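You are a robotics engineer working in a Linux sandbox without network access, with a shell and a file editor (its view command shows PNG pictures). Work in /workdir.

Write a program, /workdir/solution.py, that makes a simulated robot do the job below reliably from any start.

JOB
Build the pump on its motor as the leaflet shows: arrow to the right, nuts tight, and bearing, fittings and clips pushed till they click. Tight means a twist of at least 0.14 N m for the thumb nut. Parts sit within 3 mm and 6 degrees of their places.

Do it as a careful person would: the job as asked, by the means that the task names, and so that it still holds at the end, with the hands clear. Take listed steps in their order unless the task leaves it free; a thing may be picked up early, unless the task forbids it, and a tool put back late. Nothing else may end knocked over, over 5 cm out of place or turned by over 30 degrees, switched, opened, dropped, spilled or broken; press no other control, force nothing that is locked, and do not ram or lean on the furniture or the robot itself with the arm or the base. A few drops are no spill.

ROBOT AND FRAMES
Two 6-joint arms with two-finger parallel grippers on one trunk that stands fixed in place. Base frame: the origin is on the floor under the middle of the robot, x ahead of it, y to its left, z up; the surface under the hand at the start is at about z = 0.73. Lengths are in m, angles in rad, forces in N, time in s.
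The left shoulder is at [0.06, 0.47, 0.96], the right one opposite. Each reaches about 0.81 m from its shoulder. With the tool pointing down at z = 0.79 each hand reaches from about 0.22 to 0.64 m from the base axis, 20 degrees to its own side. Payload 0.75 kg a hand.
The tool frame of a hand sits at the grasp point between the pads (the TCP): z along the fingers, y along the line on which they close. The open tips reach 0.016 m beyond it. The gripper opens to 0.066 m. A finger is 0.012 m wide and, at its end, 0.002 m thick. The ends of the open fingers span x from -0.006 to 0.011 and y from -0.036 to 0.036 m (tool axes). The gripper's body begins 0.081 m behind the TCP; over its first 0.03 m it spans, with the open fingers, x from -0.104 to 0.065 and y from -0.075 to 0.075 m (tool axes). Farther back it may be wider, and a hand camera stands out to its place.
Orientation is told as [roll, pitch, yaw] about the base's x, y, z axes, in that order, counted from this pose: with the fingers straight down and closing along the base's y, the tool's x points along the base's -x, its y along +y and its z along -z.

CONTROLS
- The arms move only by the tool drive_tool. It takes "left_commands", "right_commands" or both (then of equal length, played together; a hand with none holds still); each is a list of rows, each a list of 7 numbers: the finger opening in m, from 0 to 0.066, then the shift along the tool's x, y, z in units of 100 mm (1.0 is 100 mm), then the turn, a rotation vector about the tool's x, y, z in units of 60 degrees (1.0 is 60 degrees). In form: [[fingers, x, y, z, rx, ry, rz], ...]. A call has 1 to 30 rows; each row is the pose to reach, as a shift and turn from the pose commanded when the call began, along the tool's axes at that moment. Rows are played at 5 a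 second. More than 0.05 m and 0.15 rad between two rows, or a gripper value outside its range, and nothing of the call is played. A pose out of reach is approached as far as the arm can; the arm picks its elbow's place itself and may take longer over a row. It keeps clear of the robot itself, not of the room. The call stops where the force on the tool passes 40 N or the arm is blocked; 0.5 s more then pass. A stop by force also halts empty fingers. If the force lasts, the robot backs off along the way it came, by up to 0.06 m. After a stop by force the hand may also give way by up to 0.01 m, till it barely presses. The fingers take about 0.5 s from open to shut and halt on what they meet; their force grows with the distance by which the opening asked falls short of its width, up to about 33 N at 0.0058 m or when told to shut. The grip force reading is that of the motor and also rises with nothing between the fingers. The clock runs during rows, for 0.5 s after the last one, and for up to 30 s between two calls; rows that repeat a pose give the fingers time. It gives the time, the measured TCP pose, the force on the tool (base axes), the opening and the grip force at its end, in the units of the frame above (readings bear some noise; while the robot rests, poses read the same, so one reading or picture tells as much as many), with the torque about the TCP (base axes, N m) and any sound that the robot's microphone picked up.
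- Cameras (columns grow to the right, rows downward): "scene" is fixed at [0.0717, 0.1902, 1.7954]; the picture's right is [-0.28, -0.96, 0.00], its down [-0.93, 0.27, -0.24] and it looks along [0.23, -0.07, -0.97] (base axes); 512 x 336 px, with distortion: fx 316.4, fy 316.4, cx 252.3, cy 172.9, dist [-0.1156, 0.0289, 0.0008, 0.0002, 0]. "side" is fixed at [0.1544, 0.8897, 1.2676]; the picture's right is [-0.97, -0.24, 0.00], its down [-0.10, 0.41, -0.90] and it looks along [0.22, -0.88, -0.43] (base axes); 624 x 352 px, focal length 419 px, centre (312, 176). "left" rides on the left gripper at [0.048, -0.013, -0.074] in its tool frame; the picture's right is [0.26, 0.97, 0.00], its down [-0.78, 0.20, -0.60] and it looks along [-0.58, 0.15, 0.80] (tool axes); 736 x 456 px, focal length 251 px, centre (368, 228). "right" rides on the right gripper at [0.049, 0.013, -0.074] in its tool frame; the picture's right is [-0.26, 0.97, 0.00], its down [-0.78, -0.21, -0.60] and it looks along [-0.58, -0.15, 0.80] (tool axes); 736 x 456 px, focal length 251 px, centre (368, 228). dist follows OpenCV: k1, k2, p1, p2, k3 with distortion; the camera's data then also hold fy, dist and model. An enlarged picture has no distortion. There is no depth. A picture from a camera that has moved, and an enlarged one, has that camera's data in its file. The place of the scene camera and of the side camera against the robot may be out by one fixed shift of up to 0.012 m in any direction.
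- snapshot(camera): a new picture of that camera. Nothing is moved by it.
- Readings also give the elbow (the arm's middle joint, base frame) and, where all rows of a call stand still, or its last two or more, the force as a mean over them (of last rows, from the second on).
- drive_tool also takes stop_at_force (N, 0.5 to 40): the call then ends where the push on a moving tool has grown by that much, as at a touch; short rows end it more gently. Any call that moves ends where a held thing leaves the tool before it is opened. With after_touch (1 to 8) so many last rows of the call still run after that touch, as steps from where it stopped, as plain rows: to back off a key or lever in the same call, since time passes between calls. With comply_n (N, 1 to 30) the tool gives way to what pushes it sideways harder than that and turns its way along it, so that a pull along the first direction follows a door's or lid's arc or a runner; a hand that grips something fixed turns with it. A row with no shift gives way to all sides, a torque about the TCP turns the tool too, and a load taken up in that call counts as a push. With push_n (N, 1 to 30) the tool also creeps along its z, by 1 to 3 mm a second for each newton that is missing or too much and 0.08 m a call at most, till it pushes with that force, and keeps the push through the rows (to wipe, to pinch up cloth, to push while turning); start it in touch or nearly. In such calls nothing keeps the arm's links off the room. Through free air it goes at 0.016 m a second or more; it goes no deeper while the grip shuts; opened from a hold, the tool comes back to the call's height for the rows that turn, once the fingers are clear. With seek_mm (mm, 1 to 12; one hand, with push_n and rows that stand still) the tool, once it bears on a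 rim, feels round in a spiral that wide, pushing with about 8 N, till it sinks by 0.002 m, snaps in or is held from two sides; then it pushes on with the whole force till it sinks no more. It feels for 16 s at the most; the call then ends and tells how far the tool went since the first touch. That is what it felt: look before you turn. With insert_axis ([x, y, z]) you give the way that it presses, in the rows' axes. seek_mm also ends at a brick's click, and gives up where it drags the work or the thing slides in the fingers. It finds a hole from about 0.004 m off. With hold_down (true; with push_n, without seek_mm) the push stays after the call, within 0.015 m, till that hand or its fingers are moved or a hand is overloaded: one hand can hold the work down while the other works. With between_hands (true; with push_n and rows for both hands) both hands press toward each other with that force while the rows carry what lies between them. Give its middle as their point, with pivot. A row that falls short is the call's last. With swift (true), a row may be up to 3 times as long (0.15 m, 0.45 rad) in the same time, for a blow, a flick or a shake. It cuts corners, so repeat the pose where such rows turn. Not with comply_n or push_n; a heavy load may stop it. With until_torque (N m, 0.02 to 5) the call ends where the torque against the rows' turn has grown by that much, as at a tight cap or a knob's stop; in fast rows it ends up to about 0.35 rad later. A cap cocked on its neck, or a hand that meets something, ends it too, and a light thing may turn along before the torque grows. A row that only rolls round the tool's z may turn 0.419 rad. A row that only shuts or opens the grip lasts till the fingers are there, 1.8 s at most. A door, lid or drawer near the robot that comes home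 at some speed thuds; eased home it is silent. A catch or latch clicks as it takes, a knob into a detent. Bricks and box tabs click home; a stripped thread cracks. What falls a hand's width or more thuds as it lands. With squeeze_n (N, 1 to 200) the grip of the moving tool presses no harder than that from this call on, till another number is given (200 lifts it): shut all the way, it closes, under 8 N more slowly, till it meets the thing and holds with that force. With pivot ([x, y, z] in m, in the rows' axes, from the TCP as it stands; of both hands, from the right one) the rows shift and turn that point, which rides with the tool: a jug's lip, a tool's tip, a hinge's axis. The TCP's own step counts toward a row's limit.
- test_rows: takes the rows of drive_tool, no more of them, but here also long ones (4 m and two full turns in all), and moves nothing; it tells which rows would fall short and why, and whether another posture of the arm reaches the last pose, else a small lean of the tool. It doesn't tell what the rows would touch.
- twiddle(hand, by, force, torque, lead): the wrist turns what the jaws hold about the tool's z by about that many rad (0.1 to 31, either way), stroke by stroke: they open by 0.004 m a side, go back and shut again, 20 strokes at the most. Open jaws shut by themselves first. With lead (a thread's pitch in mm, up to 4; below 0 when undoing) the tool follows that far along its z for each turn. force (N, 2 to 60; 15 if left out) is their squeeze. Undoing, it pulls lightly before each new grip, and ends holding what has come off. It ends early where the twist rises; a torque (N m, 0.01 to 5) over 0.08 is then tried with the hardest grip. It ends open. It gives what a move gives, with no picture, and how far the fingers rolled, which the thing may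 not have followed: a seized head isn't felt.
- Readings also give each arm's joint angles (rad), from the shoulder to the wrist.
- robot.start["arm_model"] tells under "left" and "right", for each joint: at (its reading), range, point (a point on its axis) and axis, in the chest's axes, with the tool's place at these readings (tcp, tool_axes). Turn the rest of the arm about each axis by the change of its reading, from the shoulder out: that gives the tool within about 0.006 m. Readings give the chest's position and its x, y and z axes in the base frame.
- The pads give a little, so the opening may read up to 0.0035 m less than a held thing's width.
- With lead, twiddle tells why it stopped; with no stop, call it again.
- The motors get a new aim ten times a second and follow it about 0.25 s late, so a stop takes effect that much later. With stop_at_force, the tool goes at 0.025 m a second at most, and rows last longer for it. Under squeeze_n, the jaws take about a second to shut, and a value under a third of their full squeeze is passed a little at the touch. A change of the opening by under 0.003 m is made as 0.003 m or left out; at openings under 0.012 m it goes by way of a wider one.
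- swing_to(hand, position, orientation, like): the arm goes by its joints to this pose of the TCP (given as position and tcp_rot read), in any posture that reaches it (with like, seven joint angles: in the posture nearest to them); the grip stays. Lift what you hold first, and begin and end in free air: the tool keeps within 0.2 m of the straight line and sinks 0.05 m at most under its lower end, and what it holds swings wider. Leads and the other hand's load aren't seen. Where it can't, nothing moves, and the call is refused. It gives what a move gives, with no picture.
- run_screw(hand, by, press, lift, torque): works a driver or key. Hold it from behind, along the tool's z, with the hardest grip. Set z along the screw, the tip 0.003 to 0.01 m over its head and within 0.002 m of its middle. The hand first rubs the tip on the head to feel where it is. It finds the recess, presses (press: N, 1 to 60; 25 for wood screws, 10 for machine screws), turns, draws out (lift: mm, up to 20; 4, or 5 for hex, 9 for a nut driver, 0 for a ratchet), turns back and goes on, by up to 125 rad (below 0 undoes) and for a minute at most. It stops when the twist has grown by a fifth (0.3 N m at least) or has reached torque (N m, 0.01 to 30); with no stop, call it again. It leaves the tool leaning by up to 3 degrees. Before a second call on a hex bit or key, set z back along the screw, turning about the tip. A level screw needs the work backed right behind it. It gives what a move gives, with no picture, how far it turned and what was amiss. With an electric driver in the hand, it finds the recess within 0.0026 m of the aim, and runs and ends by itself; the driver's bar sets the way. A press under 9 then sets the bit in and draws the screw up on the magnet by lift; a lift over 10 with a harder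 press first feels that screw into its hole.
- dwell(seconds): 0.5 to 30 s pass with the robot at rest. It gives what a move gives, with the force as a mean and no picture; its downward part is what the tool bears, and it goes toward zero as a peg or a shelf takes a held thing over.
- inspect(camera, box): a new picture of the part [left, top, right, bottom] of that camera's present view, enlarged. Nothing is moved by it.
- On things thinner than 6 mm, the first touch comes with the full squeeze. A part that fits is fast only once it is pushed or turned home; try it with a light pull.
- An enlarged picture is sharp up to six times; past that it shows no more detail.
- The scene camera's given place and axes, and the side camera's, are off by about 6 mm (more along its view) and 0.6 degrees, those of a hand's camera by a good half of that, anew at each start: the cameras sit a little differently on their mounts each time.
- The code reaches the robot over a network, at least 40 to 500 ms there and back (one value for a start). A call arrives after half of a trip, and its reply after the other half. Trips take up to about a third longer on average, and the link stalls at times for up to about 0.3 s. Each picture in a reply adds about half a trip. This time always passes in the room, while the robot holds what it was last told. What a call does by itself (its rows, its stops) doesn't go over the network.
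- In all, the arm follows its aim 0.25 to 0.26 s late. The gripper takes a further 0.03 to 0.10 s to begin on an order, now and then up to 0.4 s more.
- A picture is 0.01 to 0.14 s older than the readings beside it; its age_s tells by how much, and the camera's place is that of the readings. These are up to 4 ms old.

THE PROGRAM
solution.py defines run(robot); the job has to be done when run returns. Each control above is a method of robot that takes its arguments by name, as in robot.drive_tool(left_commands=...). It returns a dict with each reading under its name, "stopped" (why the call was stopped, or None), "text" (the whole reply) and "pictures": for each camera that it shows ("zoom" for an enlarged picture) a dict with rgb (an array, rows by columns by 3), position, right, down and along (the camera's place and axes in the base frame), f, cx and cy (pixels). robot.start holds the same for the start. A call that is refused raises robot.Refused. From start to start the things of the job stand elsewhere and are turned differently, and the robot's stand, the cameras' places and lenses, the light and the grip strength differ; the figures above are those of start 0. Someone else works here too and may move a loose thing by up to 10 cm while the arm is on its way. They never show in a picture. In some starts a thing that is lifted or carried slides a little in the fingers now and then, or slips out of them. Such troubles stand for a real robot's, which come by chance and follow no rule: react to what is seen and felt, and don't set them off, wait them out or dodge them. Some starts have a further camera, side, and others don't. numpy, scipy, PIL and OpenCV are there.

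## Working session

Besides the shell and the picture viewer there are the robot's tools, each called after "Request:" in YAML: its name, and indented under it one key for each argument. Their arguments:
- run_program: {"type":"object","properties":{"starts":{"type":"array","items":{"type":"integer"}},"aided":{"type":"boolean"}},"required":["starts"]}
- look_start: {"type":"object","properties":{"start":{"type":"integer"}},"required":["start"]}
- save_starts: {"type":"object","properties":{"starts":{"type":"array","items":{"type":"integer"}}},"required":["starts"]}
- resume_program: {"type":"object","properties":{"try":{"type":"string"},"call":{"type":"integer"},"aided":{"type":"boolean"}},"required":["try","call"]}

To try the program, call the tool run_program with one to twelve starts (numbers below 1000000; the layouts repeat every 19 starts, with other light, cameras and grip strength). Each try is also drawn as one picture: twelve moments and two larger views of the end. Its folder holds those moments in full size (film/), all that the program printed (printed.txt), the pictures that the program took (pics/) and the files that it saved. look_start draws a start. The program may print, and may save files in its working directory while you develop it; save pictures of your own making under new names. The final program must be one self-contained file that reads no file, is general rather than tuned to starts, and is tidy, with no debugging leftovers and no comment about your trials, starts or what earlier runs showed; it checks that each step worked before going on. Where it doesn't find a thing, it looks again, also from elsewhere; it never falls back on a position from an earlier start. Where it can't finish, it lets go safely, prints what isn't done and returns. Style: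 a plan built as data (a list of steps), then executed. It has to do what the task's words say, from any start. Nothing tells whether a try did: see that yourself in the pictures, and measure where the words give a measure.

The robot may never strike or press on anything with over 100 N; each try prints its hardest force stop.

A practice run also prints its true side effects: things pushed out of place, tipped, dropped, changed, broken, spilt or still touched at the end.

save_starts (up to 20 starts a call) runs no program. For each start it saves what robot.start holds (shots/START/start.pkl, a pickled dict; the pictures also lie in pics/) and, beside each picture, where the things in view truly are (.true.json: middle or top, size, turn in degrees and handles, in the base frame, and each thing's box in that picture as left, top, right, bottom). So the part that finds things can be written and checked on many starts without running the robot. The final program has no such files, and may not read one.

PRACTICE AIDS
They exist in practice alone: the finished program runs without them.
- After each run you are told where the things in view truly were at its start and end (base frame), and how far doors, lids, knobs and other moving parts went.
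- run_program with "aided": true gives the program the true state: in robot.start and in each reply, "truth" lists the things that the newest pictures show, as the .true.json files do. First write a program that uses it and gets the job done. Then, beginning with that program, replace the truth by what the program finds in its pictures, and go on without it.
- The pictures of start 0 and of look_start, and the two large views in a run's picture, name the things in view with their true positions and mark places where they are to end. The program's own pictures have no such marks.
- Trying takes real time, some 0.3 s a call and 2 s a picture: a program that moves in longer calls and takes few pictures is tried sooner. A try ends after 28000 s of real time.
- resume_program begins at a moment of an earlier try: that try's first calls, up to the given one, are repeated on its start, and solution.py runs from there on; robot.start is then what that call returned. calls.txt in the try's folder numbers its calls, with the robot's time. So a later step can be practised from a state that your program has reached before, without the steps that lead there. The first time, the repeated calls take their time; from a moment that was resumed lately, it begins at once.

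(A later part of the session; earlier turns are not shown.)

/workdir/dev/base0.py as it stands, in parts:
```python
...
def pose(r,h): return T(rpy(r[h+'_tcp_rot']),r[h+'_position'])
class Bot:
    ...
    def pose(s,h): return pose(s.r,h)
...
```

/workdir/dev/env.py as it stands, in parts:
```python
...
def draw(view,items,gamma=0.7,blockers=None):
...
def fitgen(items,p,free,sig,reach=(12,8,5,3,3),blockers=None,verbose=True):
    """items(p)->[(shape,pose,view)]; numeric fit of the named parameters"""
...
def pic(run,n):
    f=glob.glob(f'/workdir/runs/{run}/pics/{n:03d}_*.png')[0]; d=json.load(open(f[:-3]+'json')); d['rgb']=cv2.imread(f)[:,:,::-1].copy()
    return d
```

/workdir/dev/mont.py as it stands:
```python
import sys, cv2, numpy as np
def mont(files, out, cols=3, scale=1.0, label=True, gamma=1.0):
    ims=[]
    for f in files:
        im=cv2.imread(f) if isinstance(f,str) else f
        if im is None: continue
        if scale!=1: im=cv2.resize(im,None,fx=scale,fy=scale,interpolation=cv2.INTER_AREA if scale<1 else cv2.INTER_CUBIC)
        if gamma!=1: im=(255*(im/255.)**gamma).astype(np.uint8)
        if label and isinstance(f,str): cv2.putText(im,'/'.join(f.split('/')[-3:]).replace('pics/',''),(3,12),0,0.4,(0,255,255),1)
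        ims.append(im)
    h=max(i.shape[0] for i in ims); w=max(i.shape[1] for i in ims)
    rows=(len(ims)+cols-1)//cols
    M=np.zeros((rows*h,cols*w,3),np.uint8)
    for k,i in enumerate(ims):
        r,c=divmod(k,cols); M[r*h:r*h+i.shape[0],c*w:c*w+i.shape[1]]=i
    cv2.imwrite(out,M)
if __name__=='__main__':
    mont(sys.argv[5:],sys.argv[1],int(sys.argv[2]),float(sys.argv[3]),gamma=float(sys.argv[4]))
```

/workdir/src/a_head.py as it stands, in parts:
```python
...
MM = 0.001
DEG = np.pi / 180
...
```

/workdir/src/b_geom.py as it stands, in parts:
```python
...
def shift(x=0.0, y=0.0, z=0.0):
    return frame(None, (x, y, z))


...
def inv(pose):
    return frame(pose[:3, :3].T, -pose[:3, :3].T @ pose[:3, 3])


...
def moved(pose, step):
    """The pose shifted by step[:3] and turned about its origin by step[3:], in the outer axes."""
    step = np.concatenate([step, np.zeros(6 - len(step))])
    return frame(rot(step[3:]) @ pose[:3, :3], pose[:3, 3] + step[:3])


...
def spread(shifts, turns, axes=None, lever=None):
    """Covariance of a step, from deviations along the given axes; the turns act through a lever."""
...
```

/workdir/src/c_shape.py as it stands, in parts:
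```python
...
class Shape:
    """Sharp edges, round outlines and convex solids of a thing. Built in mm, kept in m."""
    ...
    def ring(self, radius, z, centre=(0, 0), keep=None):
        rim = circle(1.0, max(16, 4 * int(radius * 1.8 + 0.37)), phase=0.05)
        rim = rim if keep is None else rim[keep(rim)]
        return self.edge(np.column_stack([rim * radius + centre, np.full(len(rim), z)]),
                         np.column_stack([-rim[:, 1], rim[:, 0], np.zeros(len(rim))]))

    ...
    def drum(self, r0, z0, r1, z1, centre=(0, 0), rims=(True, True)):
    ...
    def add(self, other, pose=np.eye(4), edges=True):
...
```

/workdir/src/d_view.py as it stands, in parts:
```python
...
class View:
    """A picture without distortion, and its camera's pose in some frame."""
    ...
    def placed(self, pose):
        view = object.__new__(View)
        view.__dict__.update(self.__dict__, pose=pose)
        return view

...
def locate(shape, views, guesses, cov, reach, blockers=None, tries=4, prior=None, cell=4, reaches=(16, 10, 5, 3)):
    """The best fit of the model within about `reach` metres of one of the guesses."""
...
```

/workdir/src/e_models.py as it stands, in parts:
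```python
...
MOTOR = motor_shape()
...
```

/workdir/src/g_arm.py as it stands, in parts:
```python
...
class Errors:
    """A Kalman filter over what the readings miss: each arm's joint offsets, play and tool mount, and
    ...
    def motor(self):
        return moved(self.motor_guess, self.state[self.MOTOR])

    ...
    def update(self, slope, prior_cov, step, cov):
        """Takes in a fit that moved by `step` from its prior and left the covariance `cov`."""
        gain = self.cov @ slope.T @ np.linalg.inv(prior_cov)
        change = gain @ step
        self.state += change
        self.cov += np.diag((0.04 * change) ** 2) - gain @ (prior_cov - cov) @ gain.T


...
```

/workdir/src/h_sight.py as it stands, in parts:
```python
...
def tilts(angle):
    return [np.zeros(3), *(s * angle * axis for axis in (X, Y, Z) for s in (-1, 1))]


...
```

```bash
cd /workdir; cat src/k_work.py dev/hook.py dev/x_pick.py dev/x_t.py dev/env.py dev/build.sh; cat dev/t30.py
```

```text
# ---------------------------------------------------------------- looking round, picking up and putting down

PICK_PLAY, RELEASE_PLAY = 0.010, 0.005
HOVER = 0.06
MOTOR_LOOKS = [(0, 0.45, 0.3), (0.6, 0.4, 0.24), (-0.6, 0.4, 0.24), (0, 0.75, 0.23), (1.2, 0.2, 0.24), (0, 0.45, 0.22)]
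TABLE_LOOKS = [(0.42, 0.1, 0.3), (0.3, 0.12, 0), (0.3, 0.42, 0), (0.42, 0.42, 0.3)]


class Workshop:
    """The two arms, their eyes and the table, with the moves that all steps share."""

    def __init__(self, robot):
        self.robot, self.errors = robot, Errors()
        self.arms = [Arm(robot, side, self.errors) for side in HANDS]
        self.eyes = Eyes(self.errors)
        self.bench = Bench(self.eyes)
        self.chance = np.random.default_rng(0)

    def park(self, arm):
        if norm(arm.tool()[:3, 3] - PARKED[arm.side]) > 0.04:
            travel(self.bench, arm, frame(FINGERS_DOWN, PARKED[arm.side]))

    def go(self, arm, tool):
        self.park(self.arms[arm is self.arms[0]])
        travel(self.bench, arm, within_reach(arm, tool))

    def look_at(self, arm, point, yaw=0.0, lean=0.45, distance=0.22):
        """Brings the hand's camera to bear on the point, turned by `yaw` from the way the shoulder sees it."""
        axes = leaning(heading(point - arm.linkage.shoulder) + yaw * arm.outward, lean)
        ray = axes @ arm.camera[:3, :3] @ unit([0, -0.42, 1])
        self.go(arm, frame(axes, point - ray * distance - axes @ arm.camera[:3, 3]))

    def calibrate(self):
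        """Finds the fingers, the motor and the leaflet, and with them the errors of both arms."""
        for arm in self.arms:
            self.park(arm)
            self.eyes.find_fingers(arm)
            arm.grip(WIDEST)
        for arm, y in itertools.product(self.arms, (0.05, 0.16, -0.04)):
            self.go(arm, frame(FINGERS_DOWN, (0.37, y * arm.outward, 1.06)))
            found = self.eyes.spot_motor(arm)
            if found is not None:
                break
        else:
            raise Setback("the motor can't be found")
        self.errors.motor_guess = shift(*found[:2, 3], MOTOR_FOOT)
        glances = []
        for arm in self.arms:
            good = 0
            for look in MOTOR_LOOKS * 2:
                if good < len(MOTOR_LOOKS):
                    self.look_at(arm, apply(self.errors.motor(), 0.08 * Z), *look)
                    good += self.eyes.see_pump(arm, rough=good < 2).good
            if good < 3:
                raise Setback(f"the {arm.side} camera can't make out the motor")
            for y in (-0.05, 0.15):
                self.go(arm, frame(leaning(-0.26 * arm.outward, 0.7), (0.44, found[1, 3] + y * arm.outward, 1.04)))
                glances.append(self.bench.glance(arm))
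        self.bench.find_leaflet(glances)

    def survey(self, wanted=None):
        """Looks over the table, from other places each time, or just till it finds a thing of the wanted kind."""
        for arm in sorted(self.arms, key=lambda arm: abs(arm.tool()[1, 3])):
            for x, y, lean in TABLE_LOOKS:
                stray = self.chance.uniform(-1, 1, 3) * (0.06, 0.1, 0.5) * (wanted is not None)
                self.go(arm, frame(leaning(stray[2] - 0.26 * arm.outward, lean),
                                   (x + stray[0], y * arm.outward + stray[1], 1.04)))
                self.bench.scan(arm)
                if any(thing.kind is wanted for thing in self.bench.things):
                    return

    def choose(self, kind, seats, lift):
        """The next carry for a part of this kind on its way to one of the seats."""
        for _ in range(3):
            things = [thing for thing in self.bench.things if thing.kind is kind]
            if things:
                break
            self.survey(kind)
        else:
            raise Setback(f"no {kind.name} can be found")
        poses = [kind.settled(thing.pose, self.bench.ground(thing.middle())) for thing in things]
        source = Place(self.bench, self.arms, kind, poses, HOVER * Z, PICK_PLAY, things)
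        seat = Place(self.bench, self.arms, kind, seats, lift, RELEASE_PLAY)
        leg = first_leg(source, seat)
        if leg is None or leg.cost > RELAY_COST:
            relays = Place(self.bench, self.arms, kind, relay_poses(self.bench, kind), HOVER * Z, PICK_PLAY)
            leg = first_leg(source, seat, relays)
        if leg is None:
            raise Setback(f"there is no way to take the {kind.name}")
        leg.final = leg.target is seat
        log("LEG", kind.name, leg.arm.side, round(leg.grasp.lean / DEG), leg.final, round(leg.cost, 2),
            leg.thing.middle() * 1000, leg.pose[:3, 3] * 1000)
        return leg

    def pick(self, leg):
        arm, thing, kind = leg.arm, leg.thing, leg.thing.kind
        arm.grip(leg.grasp.width + PICK_PLAY)
        self.go(arm, raised(leg.pick, HOVER))
        self.bench.scan(arm, around=thing.middle(), radius=0.15)
        if thing not in self.bench.things:
            raise Setback(f"the {kind.name} has been moved")
        hold = inv(kind.settled(thing.pose, self.bench.ground(thing.middle()))) @ leg.pick
        self.bench.see(arm, thing)
        if self.bench.clearance(arm, thing.pose @ hold, arm.opening, self.bench.obstacles(thing)) < -0.002:
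            raise Setback(f"something is in the way of the {kind.name}")
        for height in (0.025, 0, 0, 0):
            arm.glide(raised(thing.pose @ hold, height))
            self.bench.see(arm, thing, 0.002)
            miss = apply(inv(arm.tool()) @ thing.pose @ hold, TIP) - TIP
            log("   miss", miss * 1000)
            if np.all(np.abs(miss) < (0.0015, 0.002, 0.0012)):
                break
        if np.any(np.abs(miss) > 0.004):
            raise Setback(f"the fingers don't get round the {kind.name}")
        pose = kind.twin(inv(arm.tool()) @ thing.pose, leg.grasp.pose)
        arm.grip(0, squeeze_n=kind.squeeze)
        log("   grip", arm.opening, arm.reply[arm.side + "_finger_force"])
        self.bench.things.remove(thing)
        arm.held = Thing(kind, shift(y=-miss[1]) @ pose, leg.grasp.width)
        arm.glide(raised(arm.tool(), 0.04))
        self.eyes.see_load(arm)
        log("   held", gap(arm.held.pose, pose) * KK, gap(arm.held.pose, leg.grasp.pose) * KK)

    def let_go(self, arm, play=RELEASE_PLAY):
        arm.grip(arm.held.width + play, squeeze_n=200)
        held, arm.held = arm.held, None
        return Thing(held.kind, arm.tool() @ held.pose)

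    def put_down(self, arm, pose):
        self.go(arm, raised(pose @ inv(arm.held.pose), 0.03))
        self.eyes.see_load(arm)
        arm.glide(raised(pose @ inv(arm.held.pose), -0.0005), 0.005, free=False)
        self.bench.enter(self.let_go(arm, PICK_PLAY))
        arm.glide(raised(arm.tool(), HOVER))

    def fetch(self, kind, seats, lift):
        """Gets a part into a hand in a grasp that suits a seat; gives the hand and the seat's pose to use."""
        for _ in range(4):
            leg = self.choose(kind, seats, lift)
            self.pick(leg)
            if leg.final:
                return leg.arm, leg.pose
            self.put_down(leg.arm, leg.pose)
        raise Setback(f"the {kind.name} doesn't come to hand the right way")
import os,pickle,time,sys,json
sys.path.insert(0,'/workdir/dev')
np.set_printoptions(precision=2,suppress=True,linewidth=200)
KK=np.array([1000]*3+[57.3]*3)
_out=open('out.txt','w'); _t0=time.time(); _calls=[0]
def log(*a):
    print(f'[{_calls[0]} {time.time()-_t0:.0f}s]',*a,file=_out); _out.flush()
def draw(view,items,gamma=0.7,blockers=None):
    im=(255*(view.rgb[:,:,::-1]/255.)**gamma).astype(np.uint8).copy()
    for shape,pose in items:
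        t=Trace(shape,pose,view,blockers).search(3)
        if not len(t.points): continue
        m,w=t.misses(pose,1.5)
        for p,ww in zip(t.pixels,w): cv2.circle(im,(int(p[0]*16),int(p[1]*16)),18,(0,255,0) if ww>0.3 else (255,0,255),-1,cv2.LINE_AA,4)
    return im
_n=[0]
def drawfit(fit,name):
    os.makedirs('fits',exist_ok=True); t=fit.traces[0]; im=(255*(t.view.rgb[:,:,::-1]/255.)**.7).astype(np.uint8).copy()
    if len(t.points):
        w=t.misses(fit.pose,1.5)[1]
        for p,ww in zip(t.view.project(apply(fit.pose,t.points))[0],w): cv2.circle(im,(int(p[0]*16),int(p[1]*16)),18,(0,255,0) if ww>0.3 else (255,0,255),-1,cv2.LINE_AA,4)
    _n[0]+=1; f=f'fits/{_n[0]:04d}_{name}.jpg'; cv2.putText(im,f'{_n[0]} {name} s={fit.support:.2f} z={fit.surprise:.1f}',(4,448),0,.6,(0,255,255),2); cv2.imwrite(f,im,[1,88]); return _n[0]
class Proxy:
    def __init__(s,r): s._r=r; s.start=s.first=r.start; s.Refused=r.Refused; s.last=r.start
    def __getattr__(s,n):
        f=getattr(s._r,n)
        def g(**k):
            _calls[0]+=1; r=f(**k)
            if 'truth' in r: s.truth=r['truth']
            extra=[x for x in r if 'sound' in x or 'hear' in x]
            if r.get('stopped') or extra: log('   ROBOT',n,r.get('stopped'),[(x,r[x]) for x in extra])
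            s.last=r; return r
        return g
def pack(v): return (cv2.imencode('.jpg',v.rgb,[1,97,cv2.IMWRITE_JPEG_SAMPLING_FACTOR,cv2.IMWRITE_JPEG_SAMPLING_FACTOR_444])[1],v.f,v.centre,v.pose)
def keep_scan(g,marked):
    os.makedirs('fits',exist_ok=True); _n[0]+=1
    px,d=g.view.project(GRID); im=(255*(sample(g.view.rgb,px)[:,:,::-1]/255.)**.7).astype(np.uint8); im[~g.view.holds(px)|(d<.05)]=0
    im=np.ascontiguousarray(im); cv2.drawContours(im,cv2.findContours(marked,cv2.RETR_LIST,cv2.CHAIN_APPROX_NONE)[0],-1,(0,255,0),1)
    cv2.imwrite(f'fits/{_n[0]:04d}_scan.jpg',im[::-1,::-1],[1,88]); log('scan',_n[0],g.wood)
def note(name,fit): log(name,drawfit(fit,name),f's={fit.support:.2f} z={fit.surprise:.1f} n={fit.count}',fit.pose[:3,3]*1000)
def start_no(): return int(os.getcwd().split('start')[-1].split('_')[0])
def true_things():
    import glob; out={}
    for f in glob.glob(f'/workdir/shots/{start_no()%19}/pics/*.true.json'):
        for t in json.load(open(f))['things']: out[(t['name'],tuple(t['centre']))]=t
    return list(out.values())
def check_things(things):
    left=list(things)
    for t in true_things():
        c=np.array(t['centre']); near=[x for x in left if norm((x.middle()-c)[:2])<.02 and x.kind is not HOLDER]
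        if not near: log('MISSING',t['name'],c); continue
        x=min(near,key=lambda x:norm(x.middle()-c)); left.remove(x)
        tilt=angle_between(x.pose[:3,2],Z)/DEG
        log('ok ' if x.kind.name.split()[-1] in t['name'] and abs(tilt-t['tilt'])<20 else 'WRONG',t['name'],x.kind.name,(x.middle()-c)*1000,t['tilt'],round(tilt))
    for x in left: log('EXTRA',x.kind.name,x.middle()*1000)
KN={k.name:k for k in KINDS}
def save(w,tag,extra=None):
    T=lambda t:t and (t.kind.name,t.pose,t.width)
    d=dict(start=w.robot.first,calls=_calls[0],E=w.errors.__dict__,things=[T(t) for t in w.bench.things],built={k:T(t) for k,t in w.eyes.built.items()},
           leaflet=w.bench.furniture.hulls[1:],arms=[dict(fr=a.friction.__dict__,aim=a.aim,jaws=a.jaws,camera=a.camera,held=T(a.held)) for a in w.arms],extra=extra)
    pickle.dump(d,open(f'state_{tag}.pkl','wb')); log('SAVED',tag,'call',_calls[0],'clock',w.robot.last.get('clock'))
def restore(robot,path):
    d=pickle.load(open(path,'rb')); now=robot.start; robot.start=robot.first=d['start']; w=Workshop(robot); _calls[0]=d['calls']
    T=lambda t:t and Thing(KN[t[0]],t[1],t[2])
    w.errors.__dict__.update(d['E']); w.bench.things=[T(t) for t in d['things']]; w.eyes.built={k:T(t) for k,t in d['built'].items()}; w.eyes.rebuild()
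    if d['leaflet']: w.bench.furnish(Shape().solid(d['leaflet'][0]/MM))
    for a,x in zip(w.arms,d['arms']):
        a.friction.__dict__.update(x['fr']); a.aim,a.jaws,a.camera,a.held=x['aim'],x['jaws'],x['camera'],T(x['held'])
        if 'left_opening' in now: a.read(now)
    if 'left_opening' not in now:
        r=robot.dwell(seconds=.5); [a.read(r) for a in w.arms]
    return w,d['extra']
def zoom(w,name,cam='side',point=None,r=.06):
    p=w.robot.first['pictures'].get(cam)
    if p is None: return
    v=View(p); px,d=v.project(apply(w.errors.motor(),.12*Z) if point is None else point); h=max(r*v.f/d,v.size[1]/12); hw=h*v.size[0]/v.size[1]
    px=np.clip(px,(hw,h),v.size-(hw,h)); z=w.robot.inspect(camera=cam,box=[int(x) for x in(px[0]-hw,px[1]-h,px[0]+hw,px[1]+h)])['pictures']['zoom']
    _n[0]+=1; cv2.imwrite(f'fits/{_n[0]:04d}_{cam}_{name}.jpg',(255*(np.asarray(z['rgb'])[:,:,::-1]/255.)**.7).astype(np.uint8)); log('zoom',_n[0],name)
os.makedirs('fits',exist_ok=True)
VERBOSE=[False]
def trace_move(arm,goal,before,way):
    if VERBOSE[0]:
        J=arm.linkage.jacobian(arm.joints); f=lambda v:' '.join(f'{x:6.1f}' for x in v*1000)
        log('   want',f(goal-before),'| over',f(arm.joints-goal),'| mm',f(J[:3]@(arm.joints-goal)),'| sag',f(arm.friction.state[:,0]),'| band',f(arm.friction.state[:,1]))
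def run(robot):
    w=Workshop(Proxy(robot)); w.calibrate(); save(w,'cal'); w.survey(); check_things(w.bench.things); log(w.errors.motor()[:3,3]); save(w,'survey')
    arm,pose=w.fetch(BEARING,[w.errors.motor()@shift(z=.09)],.085*Z); save(w,'bearing_held',(arm.side,pose))
def run(robot):
    w,(side,seat)=restore(Proxy(robot),'/workdir/runs/017_start0/state_hover.pkl'); arm=w.arms[HANDS.index(side)]
    def goal(h): return raised(w.errors.motor()@seat@inv(arm.held.pose),h)
    def look(h):
        F=arm.force; 
        v=arm.look(np.vstack([apply(w.errors.motor(),[(x*MM,y*MM,z) for x,y in corners(29) for z in(.085,.12)]),apply(arm.tool()@arm.held.pose,BEARING.vertices)]),.005)
        w.eyes.see_load(arm,v); w.eyes.see_pump(arm,v)
        log('ERR',gap(inv(w.errors.motor())@arm.tool()@arm.held.pose,seat)*KK,'F',F,'held',gap(arm.held.pose,h0)*KK,arm.opening)
    h0=arm.held.pose
    arm.glide(goal(.014)); look(0)
    for h,f in((.009,2),(.005,3),(0,4),(0,8),(0,12),(0,16),(0,20),(0,25),(0,30)):
        arm.press(goal(h),[-Z*f*k for k in(.7,1,1,1,1)]); log(h,f,arm.reply['text'][-330:].replace('\n',' | ') if f in(2,) else [l for l in arm.reply['text'].split('\n') if ':' not in l or 'sound' in l or 'click' in l]); look(0)
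    log(list(arm.reply))
    arm.press(goal(0),[-Z*f for f in(20,10,0,0)]); look(0); zoom(w,'b',r=.05)
    w.eyes.built['bearing']=Thing(BEARING,inv(w.errors.motor())@w.let_go(arm).pose); w.eyes.rebuild()
    arm.glide(raised(arm.tool(),.09)); w.eyes.see_pump(arm); zoom(w,'b',r=.05)
    save(w,'bearing')
import glob,sys,pickle,os,json,time
for _f in sorted(glob.glob('/workdir/src/*.py')):
    exec(compile(open(_f).read(),_f,'exec'),globals())
np.set_printoptions(precision=3,suppress=True,linewidth=170)
sys.path.insert(0,'/workdir/dev')
from mont import mont
def draw(view,items,gamma=0.7,blockers=None):
    im=(255*(view.rgb[:,:,::-1]/255.)**gamma).astype(np.uint8).copy()
    for shape,pose in items:
        t=Trace(shape,pose,view,blockers).search(3)
        if not len(t.points): continue
        m,w=t.misses(pose,1.5)
        for p,ww in zip(t.pixels,w):
            cv2.circle(im,(int(p[0]*16),int(p[1]*16)),20,(0,255,0) if ww>0.3 else (255,0,255),-1,cv2.LINE_AA,4)
    return im
def loadlog(n):
    d=glob.glob(f'/workdir/runs/{n:03d}_*')[0]
    return pickle.load(open(d+'/log.pkl','rb'))
def zooms(log): return [r['pictures']['zoom'] for n,k,r in log if n=='inspect']
def fitparams(build,params,free,views,poses,cov,iters=4,reach=(12,8,5,3,3),blockers=None,sig=2.0):
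    """joint fit of shape parameters and one pose per view"""
    params=dict(params); p0=dict(params); pri=list(poses); poses=list(poses); hold=np.linalg.inv(cov)
    for R in reach:
        sh=build(**params); alts=[build(**{**params,k:params[k]+1e-3}) for k in free]
        n=len(free); N=n+6*len(views)
        data=[]
        for v,P in zip(views,poses):
            t=Trace(sh,P,v,blockers,spacing=3).search(R); eye=apply(inv(P),v.pose[:3,3])
            base=sh.outline(eye)[0]
            D=np.array([(a.outline(eye)[0][t.index]-t.points)/1e-3 if len(a.outline(eye)[0])==len(base) else 0*t.points for a in alts]).reshape(n,len(t.index),3)
            data.append((t,t.points.copy(),D))
        dp=np.zeros(n)
        for scale in np.geomspace(.6*R,max(.25*R,.8),6):
            H=np.zeros((N,N)); g=np.zeros(N); H[:n,:n]+=np.eye(n)/sig**2; g[:n]+=np.array([p0[k]-params[k] for k in free]-dp)/sig**2
            for i,(t,pts,D) in enumerate(data):
                t.points=pts+np.tensordot(dp,D,1); P=poses[i]
                m,w=t.misses(P,scale); J=t.jacobian(P); Jp=np.einsum('ij,kij->ik',J[:,:3]@P[:3,:3],D)
                A=np.zeros((len(m),N)); A[:,:n]=Jp; A[:,n+6*i:n+6*i+6]=J
                H+=(A.T*w)@A/scale**2; g+=(A.T*w)@m/scale**2
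                s=slice(n+6*i,n+6*i+6); H[s,s]+=hold; g[s]+=hold@gap(pri[i],P)
            d=np.linalg.solve(H,g); dp+=d[:n]
            poses=[moved(P,d[n+6*i:n+6*i+6]) for i,P in enumerate(poses)]
        for k,x in zip(free,dp): params[k]+=x
    sd=np.sqrt(np.diag(np.linalg.inv(H))[:n])
    print(', '.join(f'{k}={params[k]:.2f}({s:.2f})' for k,s in zip(free,sd)))
    return params,poses
def fitgen(items,p,free,sig,reach=(12,8,5,3,3),blockers=None,verbose=True):
    """items(p)->[(shape,pose,view)]; numeric fit of the named parameters"""
    p=dict(p); p0=dict(p); s=np.array([sig.get(k,2.) if isinstance(sig,dict) else sig for k in free])
    for R in reach:
        base=items(p); alts=[items({**p,k:p[k]+1e-3}) for k in free]; data=[]
        for i,(sh,P,v) in enumerate(base):
            t=Trace(sh,P,v,blockers,spacing=3).search(R)
            if not len(t.points): continue
            J=np.zeros((len(t.points),len(free))); n0=len(sh.outline(apply(inv(P),v.pose[:3,3]))[0])
            for j,a in enumerate(alts):
                sh2,P2,v2=a[i]; o=sh2.outline(apply(inv(P2),v2.pose[:3,3]))[0]
                if len(o)==n0: J[:,j]=((v2.project(apply(P2,o[t.index]))[0]-t.pixels)*t.normals).sum(1)/1e-3
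            data.append((t,P,J,t.offsets.copy()))
        dp=np.zeros(len(free))
        for scale in np.geomspace(.6*R,max(.25*R,.8),7):
            H=np.diag(1/s**2); g=(np.array([p0[k]-p[k] for k in free])-dp)/s**2; W=[]
            for t,P,J,o in data:
                t.offsets=o-(J@dp)[:,None]; m,w=t.misses(P,scale); H=H+(J.T*w)@J/scale**2; g=g+(J.T*w)@m/scale**2; W.append(w.mean())
            dp+=np.linalg.solve(H,g)
        for k,x in zip(free,dp): p[k]+=x
    sd=np.sqrt(np.diag(np.linalg.inv(H)))
    if verbose: print(', '.join(f'{k}={p[k]:.2f}({x:.2f})' for k,x in zip(free,sd)),'| support',np.round(W,2))
    return p
def P6(p,n): return frame(rot(np.array([p[n+k] for k in 'abc'])*DEG),np.array([p[n+k] for k in 'xyz'])*MM)
def scatter(xs,ys,title='',size=(310,230),cols=None,lines=False):
    im=np.full((size[1],size[0],3),255,np.uint8); xs=np.asarray(xs,float); ys=np.asarray(ys,float)
    x0,x1,y0,y1=xs.min(),xs.max()+1e-9,ys.min(),ys.max()+1e-9
    P=lambda x,y:(int(10+(x-x0)/(x1-x0)*(size[0]-20)),int(size[1]-10-(y-y0)/(y1-y0)*(size[1]-35)))
    cv2.line(im,P(0,y0),P(0,y1),(200,200,200)); cv2.line(im,P(x0,0),P(x1,0),(200,200,200))
    for k,(x,y) in enumerate(zip(xs,ys)):
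        cv2.circle(im,P(x,y),2,cols[k] if cols is not None else (0,0,0),-1)
        if lines and k: cv2.line(im,P(xs[k-1],ys[k-1]),P(x,y),(150,150,150))
    cv2.putText(im,f'{title} x[{x0:.1f},{x1:.1f}] y[{y0:.1f},{y1:.1f}]',(3,12),0,.38,(0,0,180),1); cv2.rectangle(im,(0,0),size,(0,0,0))
    return im
def note(*a): pass
def keep_scan(*a): pass
log=print
def unpack(p):
    v=object.__new__(View); v.__dict__.update(rgb=cv2.imdecode(p[0],1),f=p[1],centre=p[2],pose=p[3],size=np.array([736,456]),cache={}); return v
def truth(s):
    out={}
    for f in glob.glob(f'/workdir/shots/{s%19}/pics/*.true.json'):
        for t in json.load(open(f))['things']: out[(t['name'],tuple(t['centre']))]=t
    return list(out.values())
def pic(run,n):
    f=glob.glob(f'/workdir/runs/{run}/pics/{n:03d}_*.png')[0]; d=json.load(open(f[:-3]+'json')); d['rgb']=cv2.imread(f)[:,:,::-1].copy()
    return d
#!/bin/bash
# usage: build.sh [extra dev files]  -> /workdir/solution.py
cd /workdir; { for f in src/*.py; do cat $f; echo; echo; done; for f in "$@"; do cat dev/$f; echo; done; } > solution.py; python3 -m py_compile solution.py && wc -l solution.py
from env import *
M=pickle.load(open('motors.pkl','rb'))
KN={'drive bearing':BEARING,'bearing housing':HOUSING,'pump diaphragm':DIAPHRAGM,'valve plate':VALVE_PLATE,'valve cartridge':CARTRIDGE,'pump cover':COVER,'thumb nut':NUT,'port fitting':FITTING,'port clip':CLIP}
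class R: pass
def world(s):
    r=R(); r.start=pickle.load(open(f'../shots/{s}/start.pkl','rb')); E=Errors(); E.motor_guess=shift(*M[s][:2,3],TABLE)
    arms=[Arm(r,h,E) for h in HANDS]; eyes=Eyes(E); b=Bench(eyes); b.furnish(Shape().add(LEAFLET,shift(M[s][0,3]+.225,M[s][1,3],TABLE)))
    for t in truth(s):
        k=KN[t['name']]; rest=k.rests[0] if k not in(CARTRIDGE,CLIP) else k.rests[(t['tilt']==90)==(k is CARTRIDGE)]
        b.things.append(Thing(k,shift(*t['centre'][:2],t['foot_top_z'][0] if t['foot_top_z'][0]>.73 else TABLE)@turn(t['yaw']*DEG*Z)@rest))
    return arms,eyes,b
def at(x=0,y=0,z=0,R=None): return frame(R,np.array([x,y,z])*MM)
STEPS=[(BEARING,at(z=90),(0,0,.085)),(HOUSING,at(z=90),(0,0,.085)),(DIAPHRAGM,at(z=106),(0,0,.06)),(VALVE_PLATE,at(z=115),(0,0,.06))]
STEPS+=[(CARTRIDGE,at(x,y,119),(0,0,.055)) for x,y in((16,0),(0,16),(0,-16),(-16,0))]+[(COVER,at(z=127,R=rot(-90*DEG*Z)),(0,0,.05))]
STEPS+=[(NUT,at(x,y,157),(0,0,.02)) for x,y in STUDS]+[(FITTING,at(0,30*s,142,align(Z,s*Y)),(0,.025*s,0)) for s in(1,-1)]+[(CLIP,at(0,40*s,133),(0,0,.03)) for s in(1,-1)]
if __name__=='__main__':
  for s in map(int,sys.argv[1:]):
    arms,eyes,b=world(s); out=[]; t0=time.time()
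    for i,(k,P,lift) in enumerate(STEPS):
        th=[t for t in b.things if t.kind is k]
        if not th:
            th=[Thing(k,shift(.4,-.3 if M[s][1,3]<.1 else -.1,TABLE)@k.rests[0])]; b.things+=th
        txt=k.name[:4]+':'
        for n in range(4):
            src=Place(b,arms,k,[t.pose for t in th],(0,0,.05),.01,th); seat=Place(b,arms,k,[eyes.errors.motor()@P],lift,.004)
            leg=first_leg(src,seat)
            if not leg or leg.cost>RELAY_COST: leg=first_leg(src,seat,Place(b,arms,k,relay_poses(b,k),(0,0,.05),.01))
            if not leg: txt+='FAIL'+('' if np.isfinite(seat.best.min()) else '(seat)')+('' if np.isfinite(src.best.min()) else '(src)'); break
            txt+=f'{leg.arm.side[0]}{leg.grasp.lean/DEG:.0f}'
            if leg.target is seat: txt+=f'={leg.cost:.1f}'; break
            leg.thing.pose=leg.pose; txt+='>'
        b.things.remove(leg.thing if leg else th[0]); eyes.built[i]=Thing(k,P); eyes.rebuild(); out.append(txt)
    print(s,M[s][:2,3].round(2),' '.join(out),f'{time.time()-t0:.0f}s',flush=True)
```

View /workdir/start0/pics/000_scene.png

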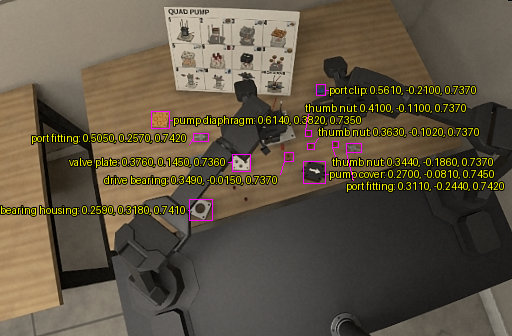

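```bash
cd /workdir; ls; ls dev; ls runs; ls runs/018_start0 runs/018_start0/fits runs/018_start0/pics; cat runs/018_start0/out.txt | cut -c1-220 | tail -50
```

```text
__pycache__
dev
pics
runs
shots
solution.py
src
start0
__pycache__
base0.py
build.sh
cal0.pkl
cal3.pkl
env.py
finger.pkl
hook.py
m.png
m2.png
mont.py
motors.pkl
o1.txt
o2.txt
side.pkl
t1.py
t10.py
t11.py
t12.py
t13.py
t14.py
t15.py
t16.py
t17.py
t18.py
t19.py
t2.py
t20.py
t21.py
t22.py
t23.py
t24.py
t25.py
t26.py
t26b.py
t26c.py
t27.py
t28.py
t3.py
t30.py
t31.py
t32.py
t4.py
t5.py
t6.py
t7.py
t8.py
t9.py
x_pick.py
x_survey.py
x_t.py
002_start0
003_start0
004_start0
005_start0
006_start0
006_start3
007_start3
008_start3
009_start3
010_start0
011_start1
011_start22
012_start1
013_start0
013_start14
014_start0
014_start1
014_start10
015_start0
016_start0
017_start0
018_start0
runs/018_start0:
calls.txt
film
film.png
fits
out.txt
pics
printed.txt
solution.py
state_bearing.pkl

runs/018_start0/fits:
0001_load.jpg
0002_sight.jpg
0003_load.jpg
0004_sight.jpg
0005_load.jpg
0006_sight.jpg
0007_load.jpg
0008_sight.jpg
0009_load.jpg
0010_sight.jpg
0011_load.jpg
0012_sight.jpg
0013_load.jpg
0014_sight.jpg
0015_load.jpg
0016_sight.jpg
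0017_load.jpg
0018_sight.jpg
0019_load.jpg
0020_sight.jpg
0021_load.jpg
0022_sight.jpg
0023_side_b.jpg
0024_sight.jpg
0025_side_b.jpg

runs/018_start0/pics:
178_zoom.json
178_zoom.png
181_zoom.json
181_zoom.png
183_zoom.json
183_zoom.png
185_zoom.json
185_zoom.png
187_zoom.json
187_zoom.png
189_zoom.json
189_zoom.png
192_zoom.json
192_zoom.png
194_zoom.json
194_zoom.png
196_zoom.json
196_zoom.png
198_zoom.json
198_zoom.png
200_zoom.json
200_zoom.png
202_zoom.json
202_zoom.png
203_zoom.json
203_zoom.png
207_zoom.json
207_zoom.png
208_zoom.json
208_zoom.png
[148 56s] load 1 s=0.58 z=0.5 n=250 [ 3.19 -0.21 22.74]
[148 56s] sight 2 s=0.74 z=1.6 n=629 [456.61   0.62 731.93]
[148 56s] ERR [ 0.31 -0.18 16.01  0.11  0.51  0.01] F [ 0.1 -0.2 -0.6] held [-0.07  0.17  0.19 -0.37  0.37  0.23] 0.0273
[149 59s] 0.009 2 , 0.02] | right_opening: 0.0273 | right_finger_force: 32.6 | right_joint angles: [0.881, 0.627, 0.0, 1.484, -0.15, 0.363, 0.171] | right_elbow: [0.2031, -0.2971, 1.1681] | right joints allow a turn abou
[150 60s] load 3 s=0.58 z=0.1 n=234 [ 3.24 -0.21 22.65]
[150 60s] sight 4 s=0.75 z=0.4 n=629 [457.54   0.42 731.85]
[150 60s] ERR [ 2.02 -0.09 14.09  0.22 -0.13  0.07] F [0.32 0.26 0.63] held [-0.02  0.17  0.1  -0.4   0.57  0.26] 0.0273
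[151 62s] 0.005 3 []
[152 63s] load 5 s=0.57 z=0.1 n=248 [ 3.17 -0.22 22.74]
[152 63s] sight 6 s=0.75 z=1.4 n=564 [457.55  -0.3  731.38]
[152 63s] ERR [ 1.33 -0.16  8.88  0.39 -0.26  0.18] F [0.45 0.53 1.4 ] held [-0.09  0.17  0.19 -0.41  0.54  0.27] 0.0273
[153 65s] 0 4 []
[154 66s] load 7 s=0.55 z=0.4 n=243 [ 2.97 -0.19 22.98]
[154 66s] sight 8 s=0.75 z=0.8 n=527 [457.73   0.98 732.39]
[154 66s] ERR [ 1.28  0.72  3.73  1.06 -0.71 -0.12] F [1.19 1.89 1.16] held [-0.29  0.19  0.43 -0.41 -0.26  0.26] 0.0273
[155 68s] 0 8 []
[156 69s] load 9 s=0.56 z=0.1 n=248 [ 2.92 -0.19 22.99]
[156 69s] sight 10 s=0.75 z=0.9 n=512 [457.18   0.4  732.02]
[156 69s] ERR [ 0.82  0.59  3.46  0.9  -0.3  -0.22] F [4.29 5.73 3.23] held [-0.34  0.2   0.44 -0.46 -0.51  0.29] 0.0273
[157 72s] 0 12 []
[158 73s] load 11 s=0.56 z=1.7 n=268 [ 1.81 -0.22 23.52]
[158 73s] sight 12 s=0.74 z=0.5 n=515 [457.27   0.58 732.05]
[158 73s] ERR [ 1.26  1.03  1.73  3.79 -2.75 -0.56] F [5.21 5.61 6.28] held [-1.45  0.17  0.97 -0.54 -4.95  0.33] 0.0273
[159 76s] 0 16 []
[160 77s] load 13 s=0.58 z=0.3 n=263 [ 1.57 -0.22 23.52]
[160 77s] sight 14 s=0.74 z=0.8 n=552 [456.91   0.77 731.8 ]
[160 77s] ERR [ 0.81  0.68  0.99  1.38 -0.37 -0.48] F [6.33 6.81 9.92] held [-1.69  0.17  0.98 -0.47 -5.9   0.27] 0.0273
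[161 79s] 0 20 []
[162 80s] load 15 s=0.57 z=0.3 n=261 [ 1.26 -0.23 23.56]
[162 80s] sight 16 s=0.74 z=0.8 n=557 [457.62   0.21 731.77]
[162 80s] ERR [ 0.94  0.64  0.69  1.31 -0.29 -0.52] F [ 7.15  8.22 13.18] held [-2.    0.16  1.01 -0.37 -6.66  0.2 ] 0.0273
[163 83s]    ROBOT drive_tool None [('heard', 'snap')]
[163 83s] 0 25 []
[164 84s] load 17 s=0.52 z=4.3 n=270 [-2.86 -0.26 22.35]
[164 84s] sight 18 s=0.75 z=1.1 n=528 [457.46  -0.04 731.39]
[164 84s] ERR [ 1.1   0.63 -0.33  0.14  0.32 -0.58] F [ 6.71  7.99 16.5 ] held [-6.12  0.13 -0.19 -0.16 -6.99  0.04] 0.0269
[165 87s] 0 30 []
[166 88s] load 19 s=0.52 z=0.5 n=260 [-3.16 -0.36 22.67]
[166 88s] sight 20 s=0.75 z=0.9 n=534 [458.04   0.67 732.11]
[166 88s] ERR [ 1.52  0.94 -0.48  0.22  0.01 -0.42] F [11.3  12.9  23.14] held [-6.42  0.03  0.12  0.09 -7.24 -0.06] 0.0269
[166 88s] ['stopped', 'text', 'clock', 'left_position', 'left_tcp_rot', 'left_wrist_force', 'left_mean force', 'left_torque', 'left_opening', 'left_finger_force', 'left_joint angles', 'left_elbow', 'right_position', 'rig
[168 91s] load 21 s=0.51 z=0.4 n=248 [-3.05 -0.35 22.61]
[168 91s] sight 22 s=0.72 z=0.8 n=542 [457.96   0.63 732.41]
[168 91s] ERR [ 1.2   0.78 -0.18 -0.44  0.6  -0.22] F [ 2.2  2.4 -2.8] held [-6.32  0.03  0.06  0.04 -6.29 -0.02] 0.0269
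[169 92s] zoom 23 b
[172 97s] sight 24 s=0.73 z=1.9 n=859 [456.34   1.08 731.93]
[173 98s] zoom 25 b
[173 98s] SAVED bearing call 173 clock None
```

```bash
cd /workdir; ls pics pics/* | head -40; for r in 002 003 004 005; do echo $r; ls runs/${r}_start0 | head -30 | tr '\n' ' '; ls runs/${r}_start0/pics | grep png | tr '\n' ' '; echo; done
```

```text
pics:
002
calls.txt film film.png pics printed.txt solution.py 000_left.png 000_right.png 000_scene.png 000_side.png 001_zoom.png 002_zoom.png 003_zoom.png 004_zoom.png 005_zoom.png 006_zoom.png 007_zoom.png 
003
calls.txt film film.png log.pkl pics printed.txt solution.py 000_left.png 000_right.png 000_scene.png 000_side.png 005_left.png 006_scene.png 007_zoom.png 008_zoom.png 009_zoom.png 010_zoom.png 011_zoom.png 012_zoom.png 013_zoom.png 014_zoom.png 015_zoom.png 016_zoom.png 018_zoom.png 019_zoom.png 
004
calls.txt film film.png log.pkl pics printed.txt solution.py 000_left.png 000_right.png 000_scene.png 000_side.png 007_left.png 008_zoom.png 013_left.png 014_zoom.png 019_left.png 020_zoom.png 025_left.png 026_zoom.png 031_left.png 032_zoom.png 037_left.png 038_zoom.png 044_right.png 046_zoom.png 050_right.png 051_zoom.png 056_right.png 057_zoom.png 062_right.png 063_zoom.png 068_right.png 070_zoom.png 075_right.png 076_zoom.png 
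005
calls.txt film film.png log.pkl pics printed.txt solution.py 000_left.png 000_right.png 000_scene.png 000_side.png 003_zoom.png 004_zoom.png 007_zoom.png 008_zoom.png 010_zoom.png 011_zoom.png 015_zoom.png 016_zoom.png 019_zoom.png 020_zoom.png 022_zoom.png 023_zoom.png 024_zoom.png 026_zoom.png ls: cannot access 'pics/*': No such file or directory
```

View /workdir/runs/018_start0/fits/0024_sight.jpg

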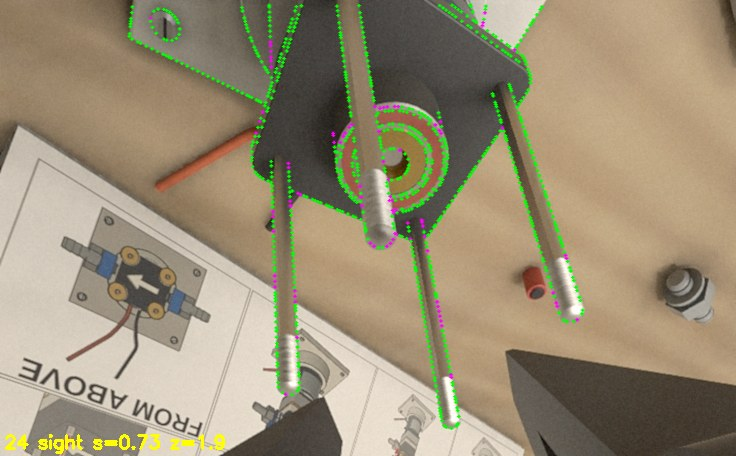

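```bash
cd /workdir; python3 dev/mont.py dev/m.png 3 0.62 0.8 runs/003_start0/pics/0{07,08,09,10,11,12,13,14,15}_zoom.png
```

```text
(no output)
```

View /workdir/dev/m.png

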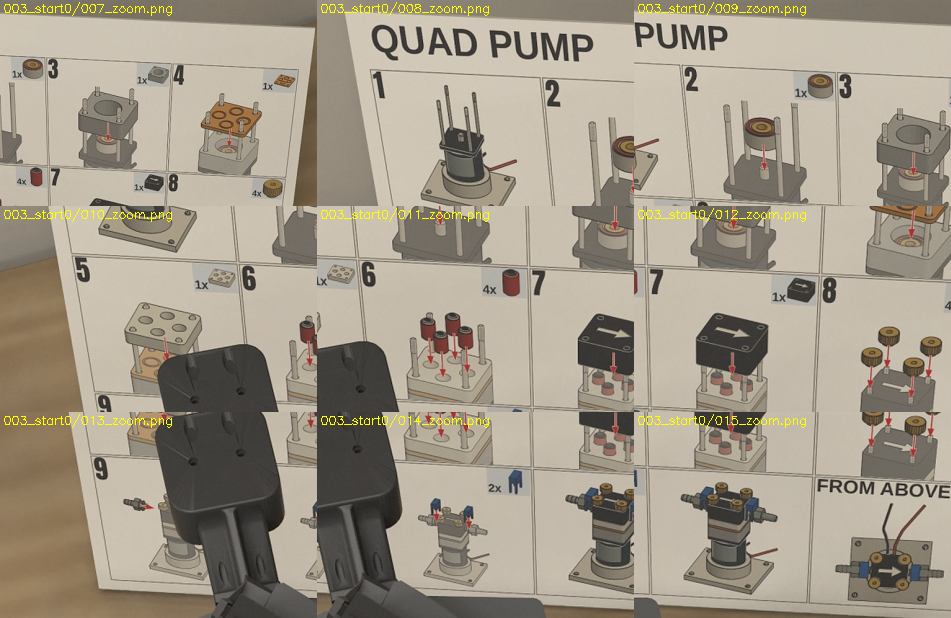

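```bash
cd /workdir/dev; cat > t33.py <<'E'
from env import *
d=pickle.load(open('../runs/018_start0/state_bearing.pkl','rb')); E=Errors(); E.__dict__.update(d['E'])
P=pic('018_start0',207); v=View(P)
M=E.motor()
f=locate(MOTOR,[v],[moved(M,(0,0,0,*t)) for t in tilts(4*DEG)],spread(.03,5*DEG),.04); print(f.support)
v=v.placed(inv(f.pose)@v.pose); print(v.pose[:3,3])
def items(p):
    s=Shape().drum(p['R'],0,p['R'],p['h'])
    for k in 'abcd': s.ring(p[k],p['h'])
    s.add(MOTOR,shift(-p['x']*MM,-p['y']*MM,-.09),edges=False)
    return [(s,shift(p['x']*MM,p['y']*MM,.09),v)]
p=dict(R=14.5,h=14,a=13.55,b=10.45,c=9.16,d=4.29,x=0,y=0)
p=fitgen(items,p,['R','h','a','b','c','d'],2.,reach=(5,3,3))
p=fitgen(items,p,['R','a','b','c','d','x','y','h'],2.,reach=(5,3,3))
im=cv2.resize((255*(v.rgb[:,:,::-1]/255.)**.6).astype(np.uint8)[60:250,300:490],None,fx=3,fy=3,interpolation=cv2.INTER_CUBIC)
im2=cv2.resize(draw(v,[items(p)[0][:2]],.6)[60:250,300:490],None,fx=3,fy=3,interpolation=cv2.INTER_CUBIC)
cv2.imwrite('m.png',np.hstack([im,im2]))
E
python3 t33.py
```

```text
0.7394891591110946
[-0.074 -0.057  0.238]
R=14.65(0.02), h=14.66(0.03), a=13.18(0.02), b=10.18(0.03), c=8.92(0.04), d=4.18(0.05) | support [0.72]
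R=14.77(0.03), a=13.28(0.03), b=10.26(0.03), c=8.99(0.04), d=4.21(0.06), x=0.54(0.09), y=0.41(0.07), h=13.70(0.17) | support [0.73]
```

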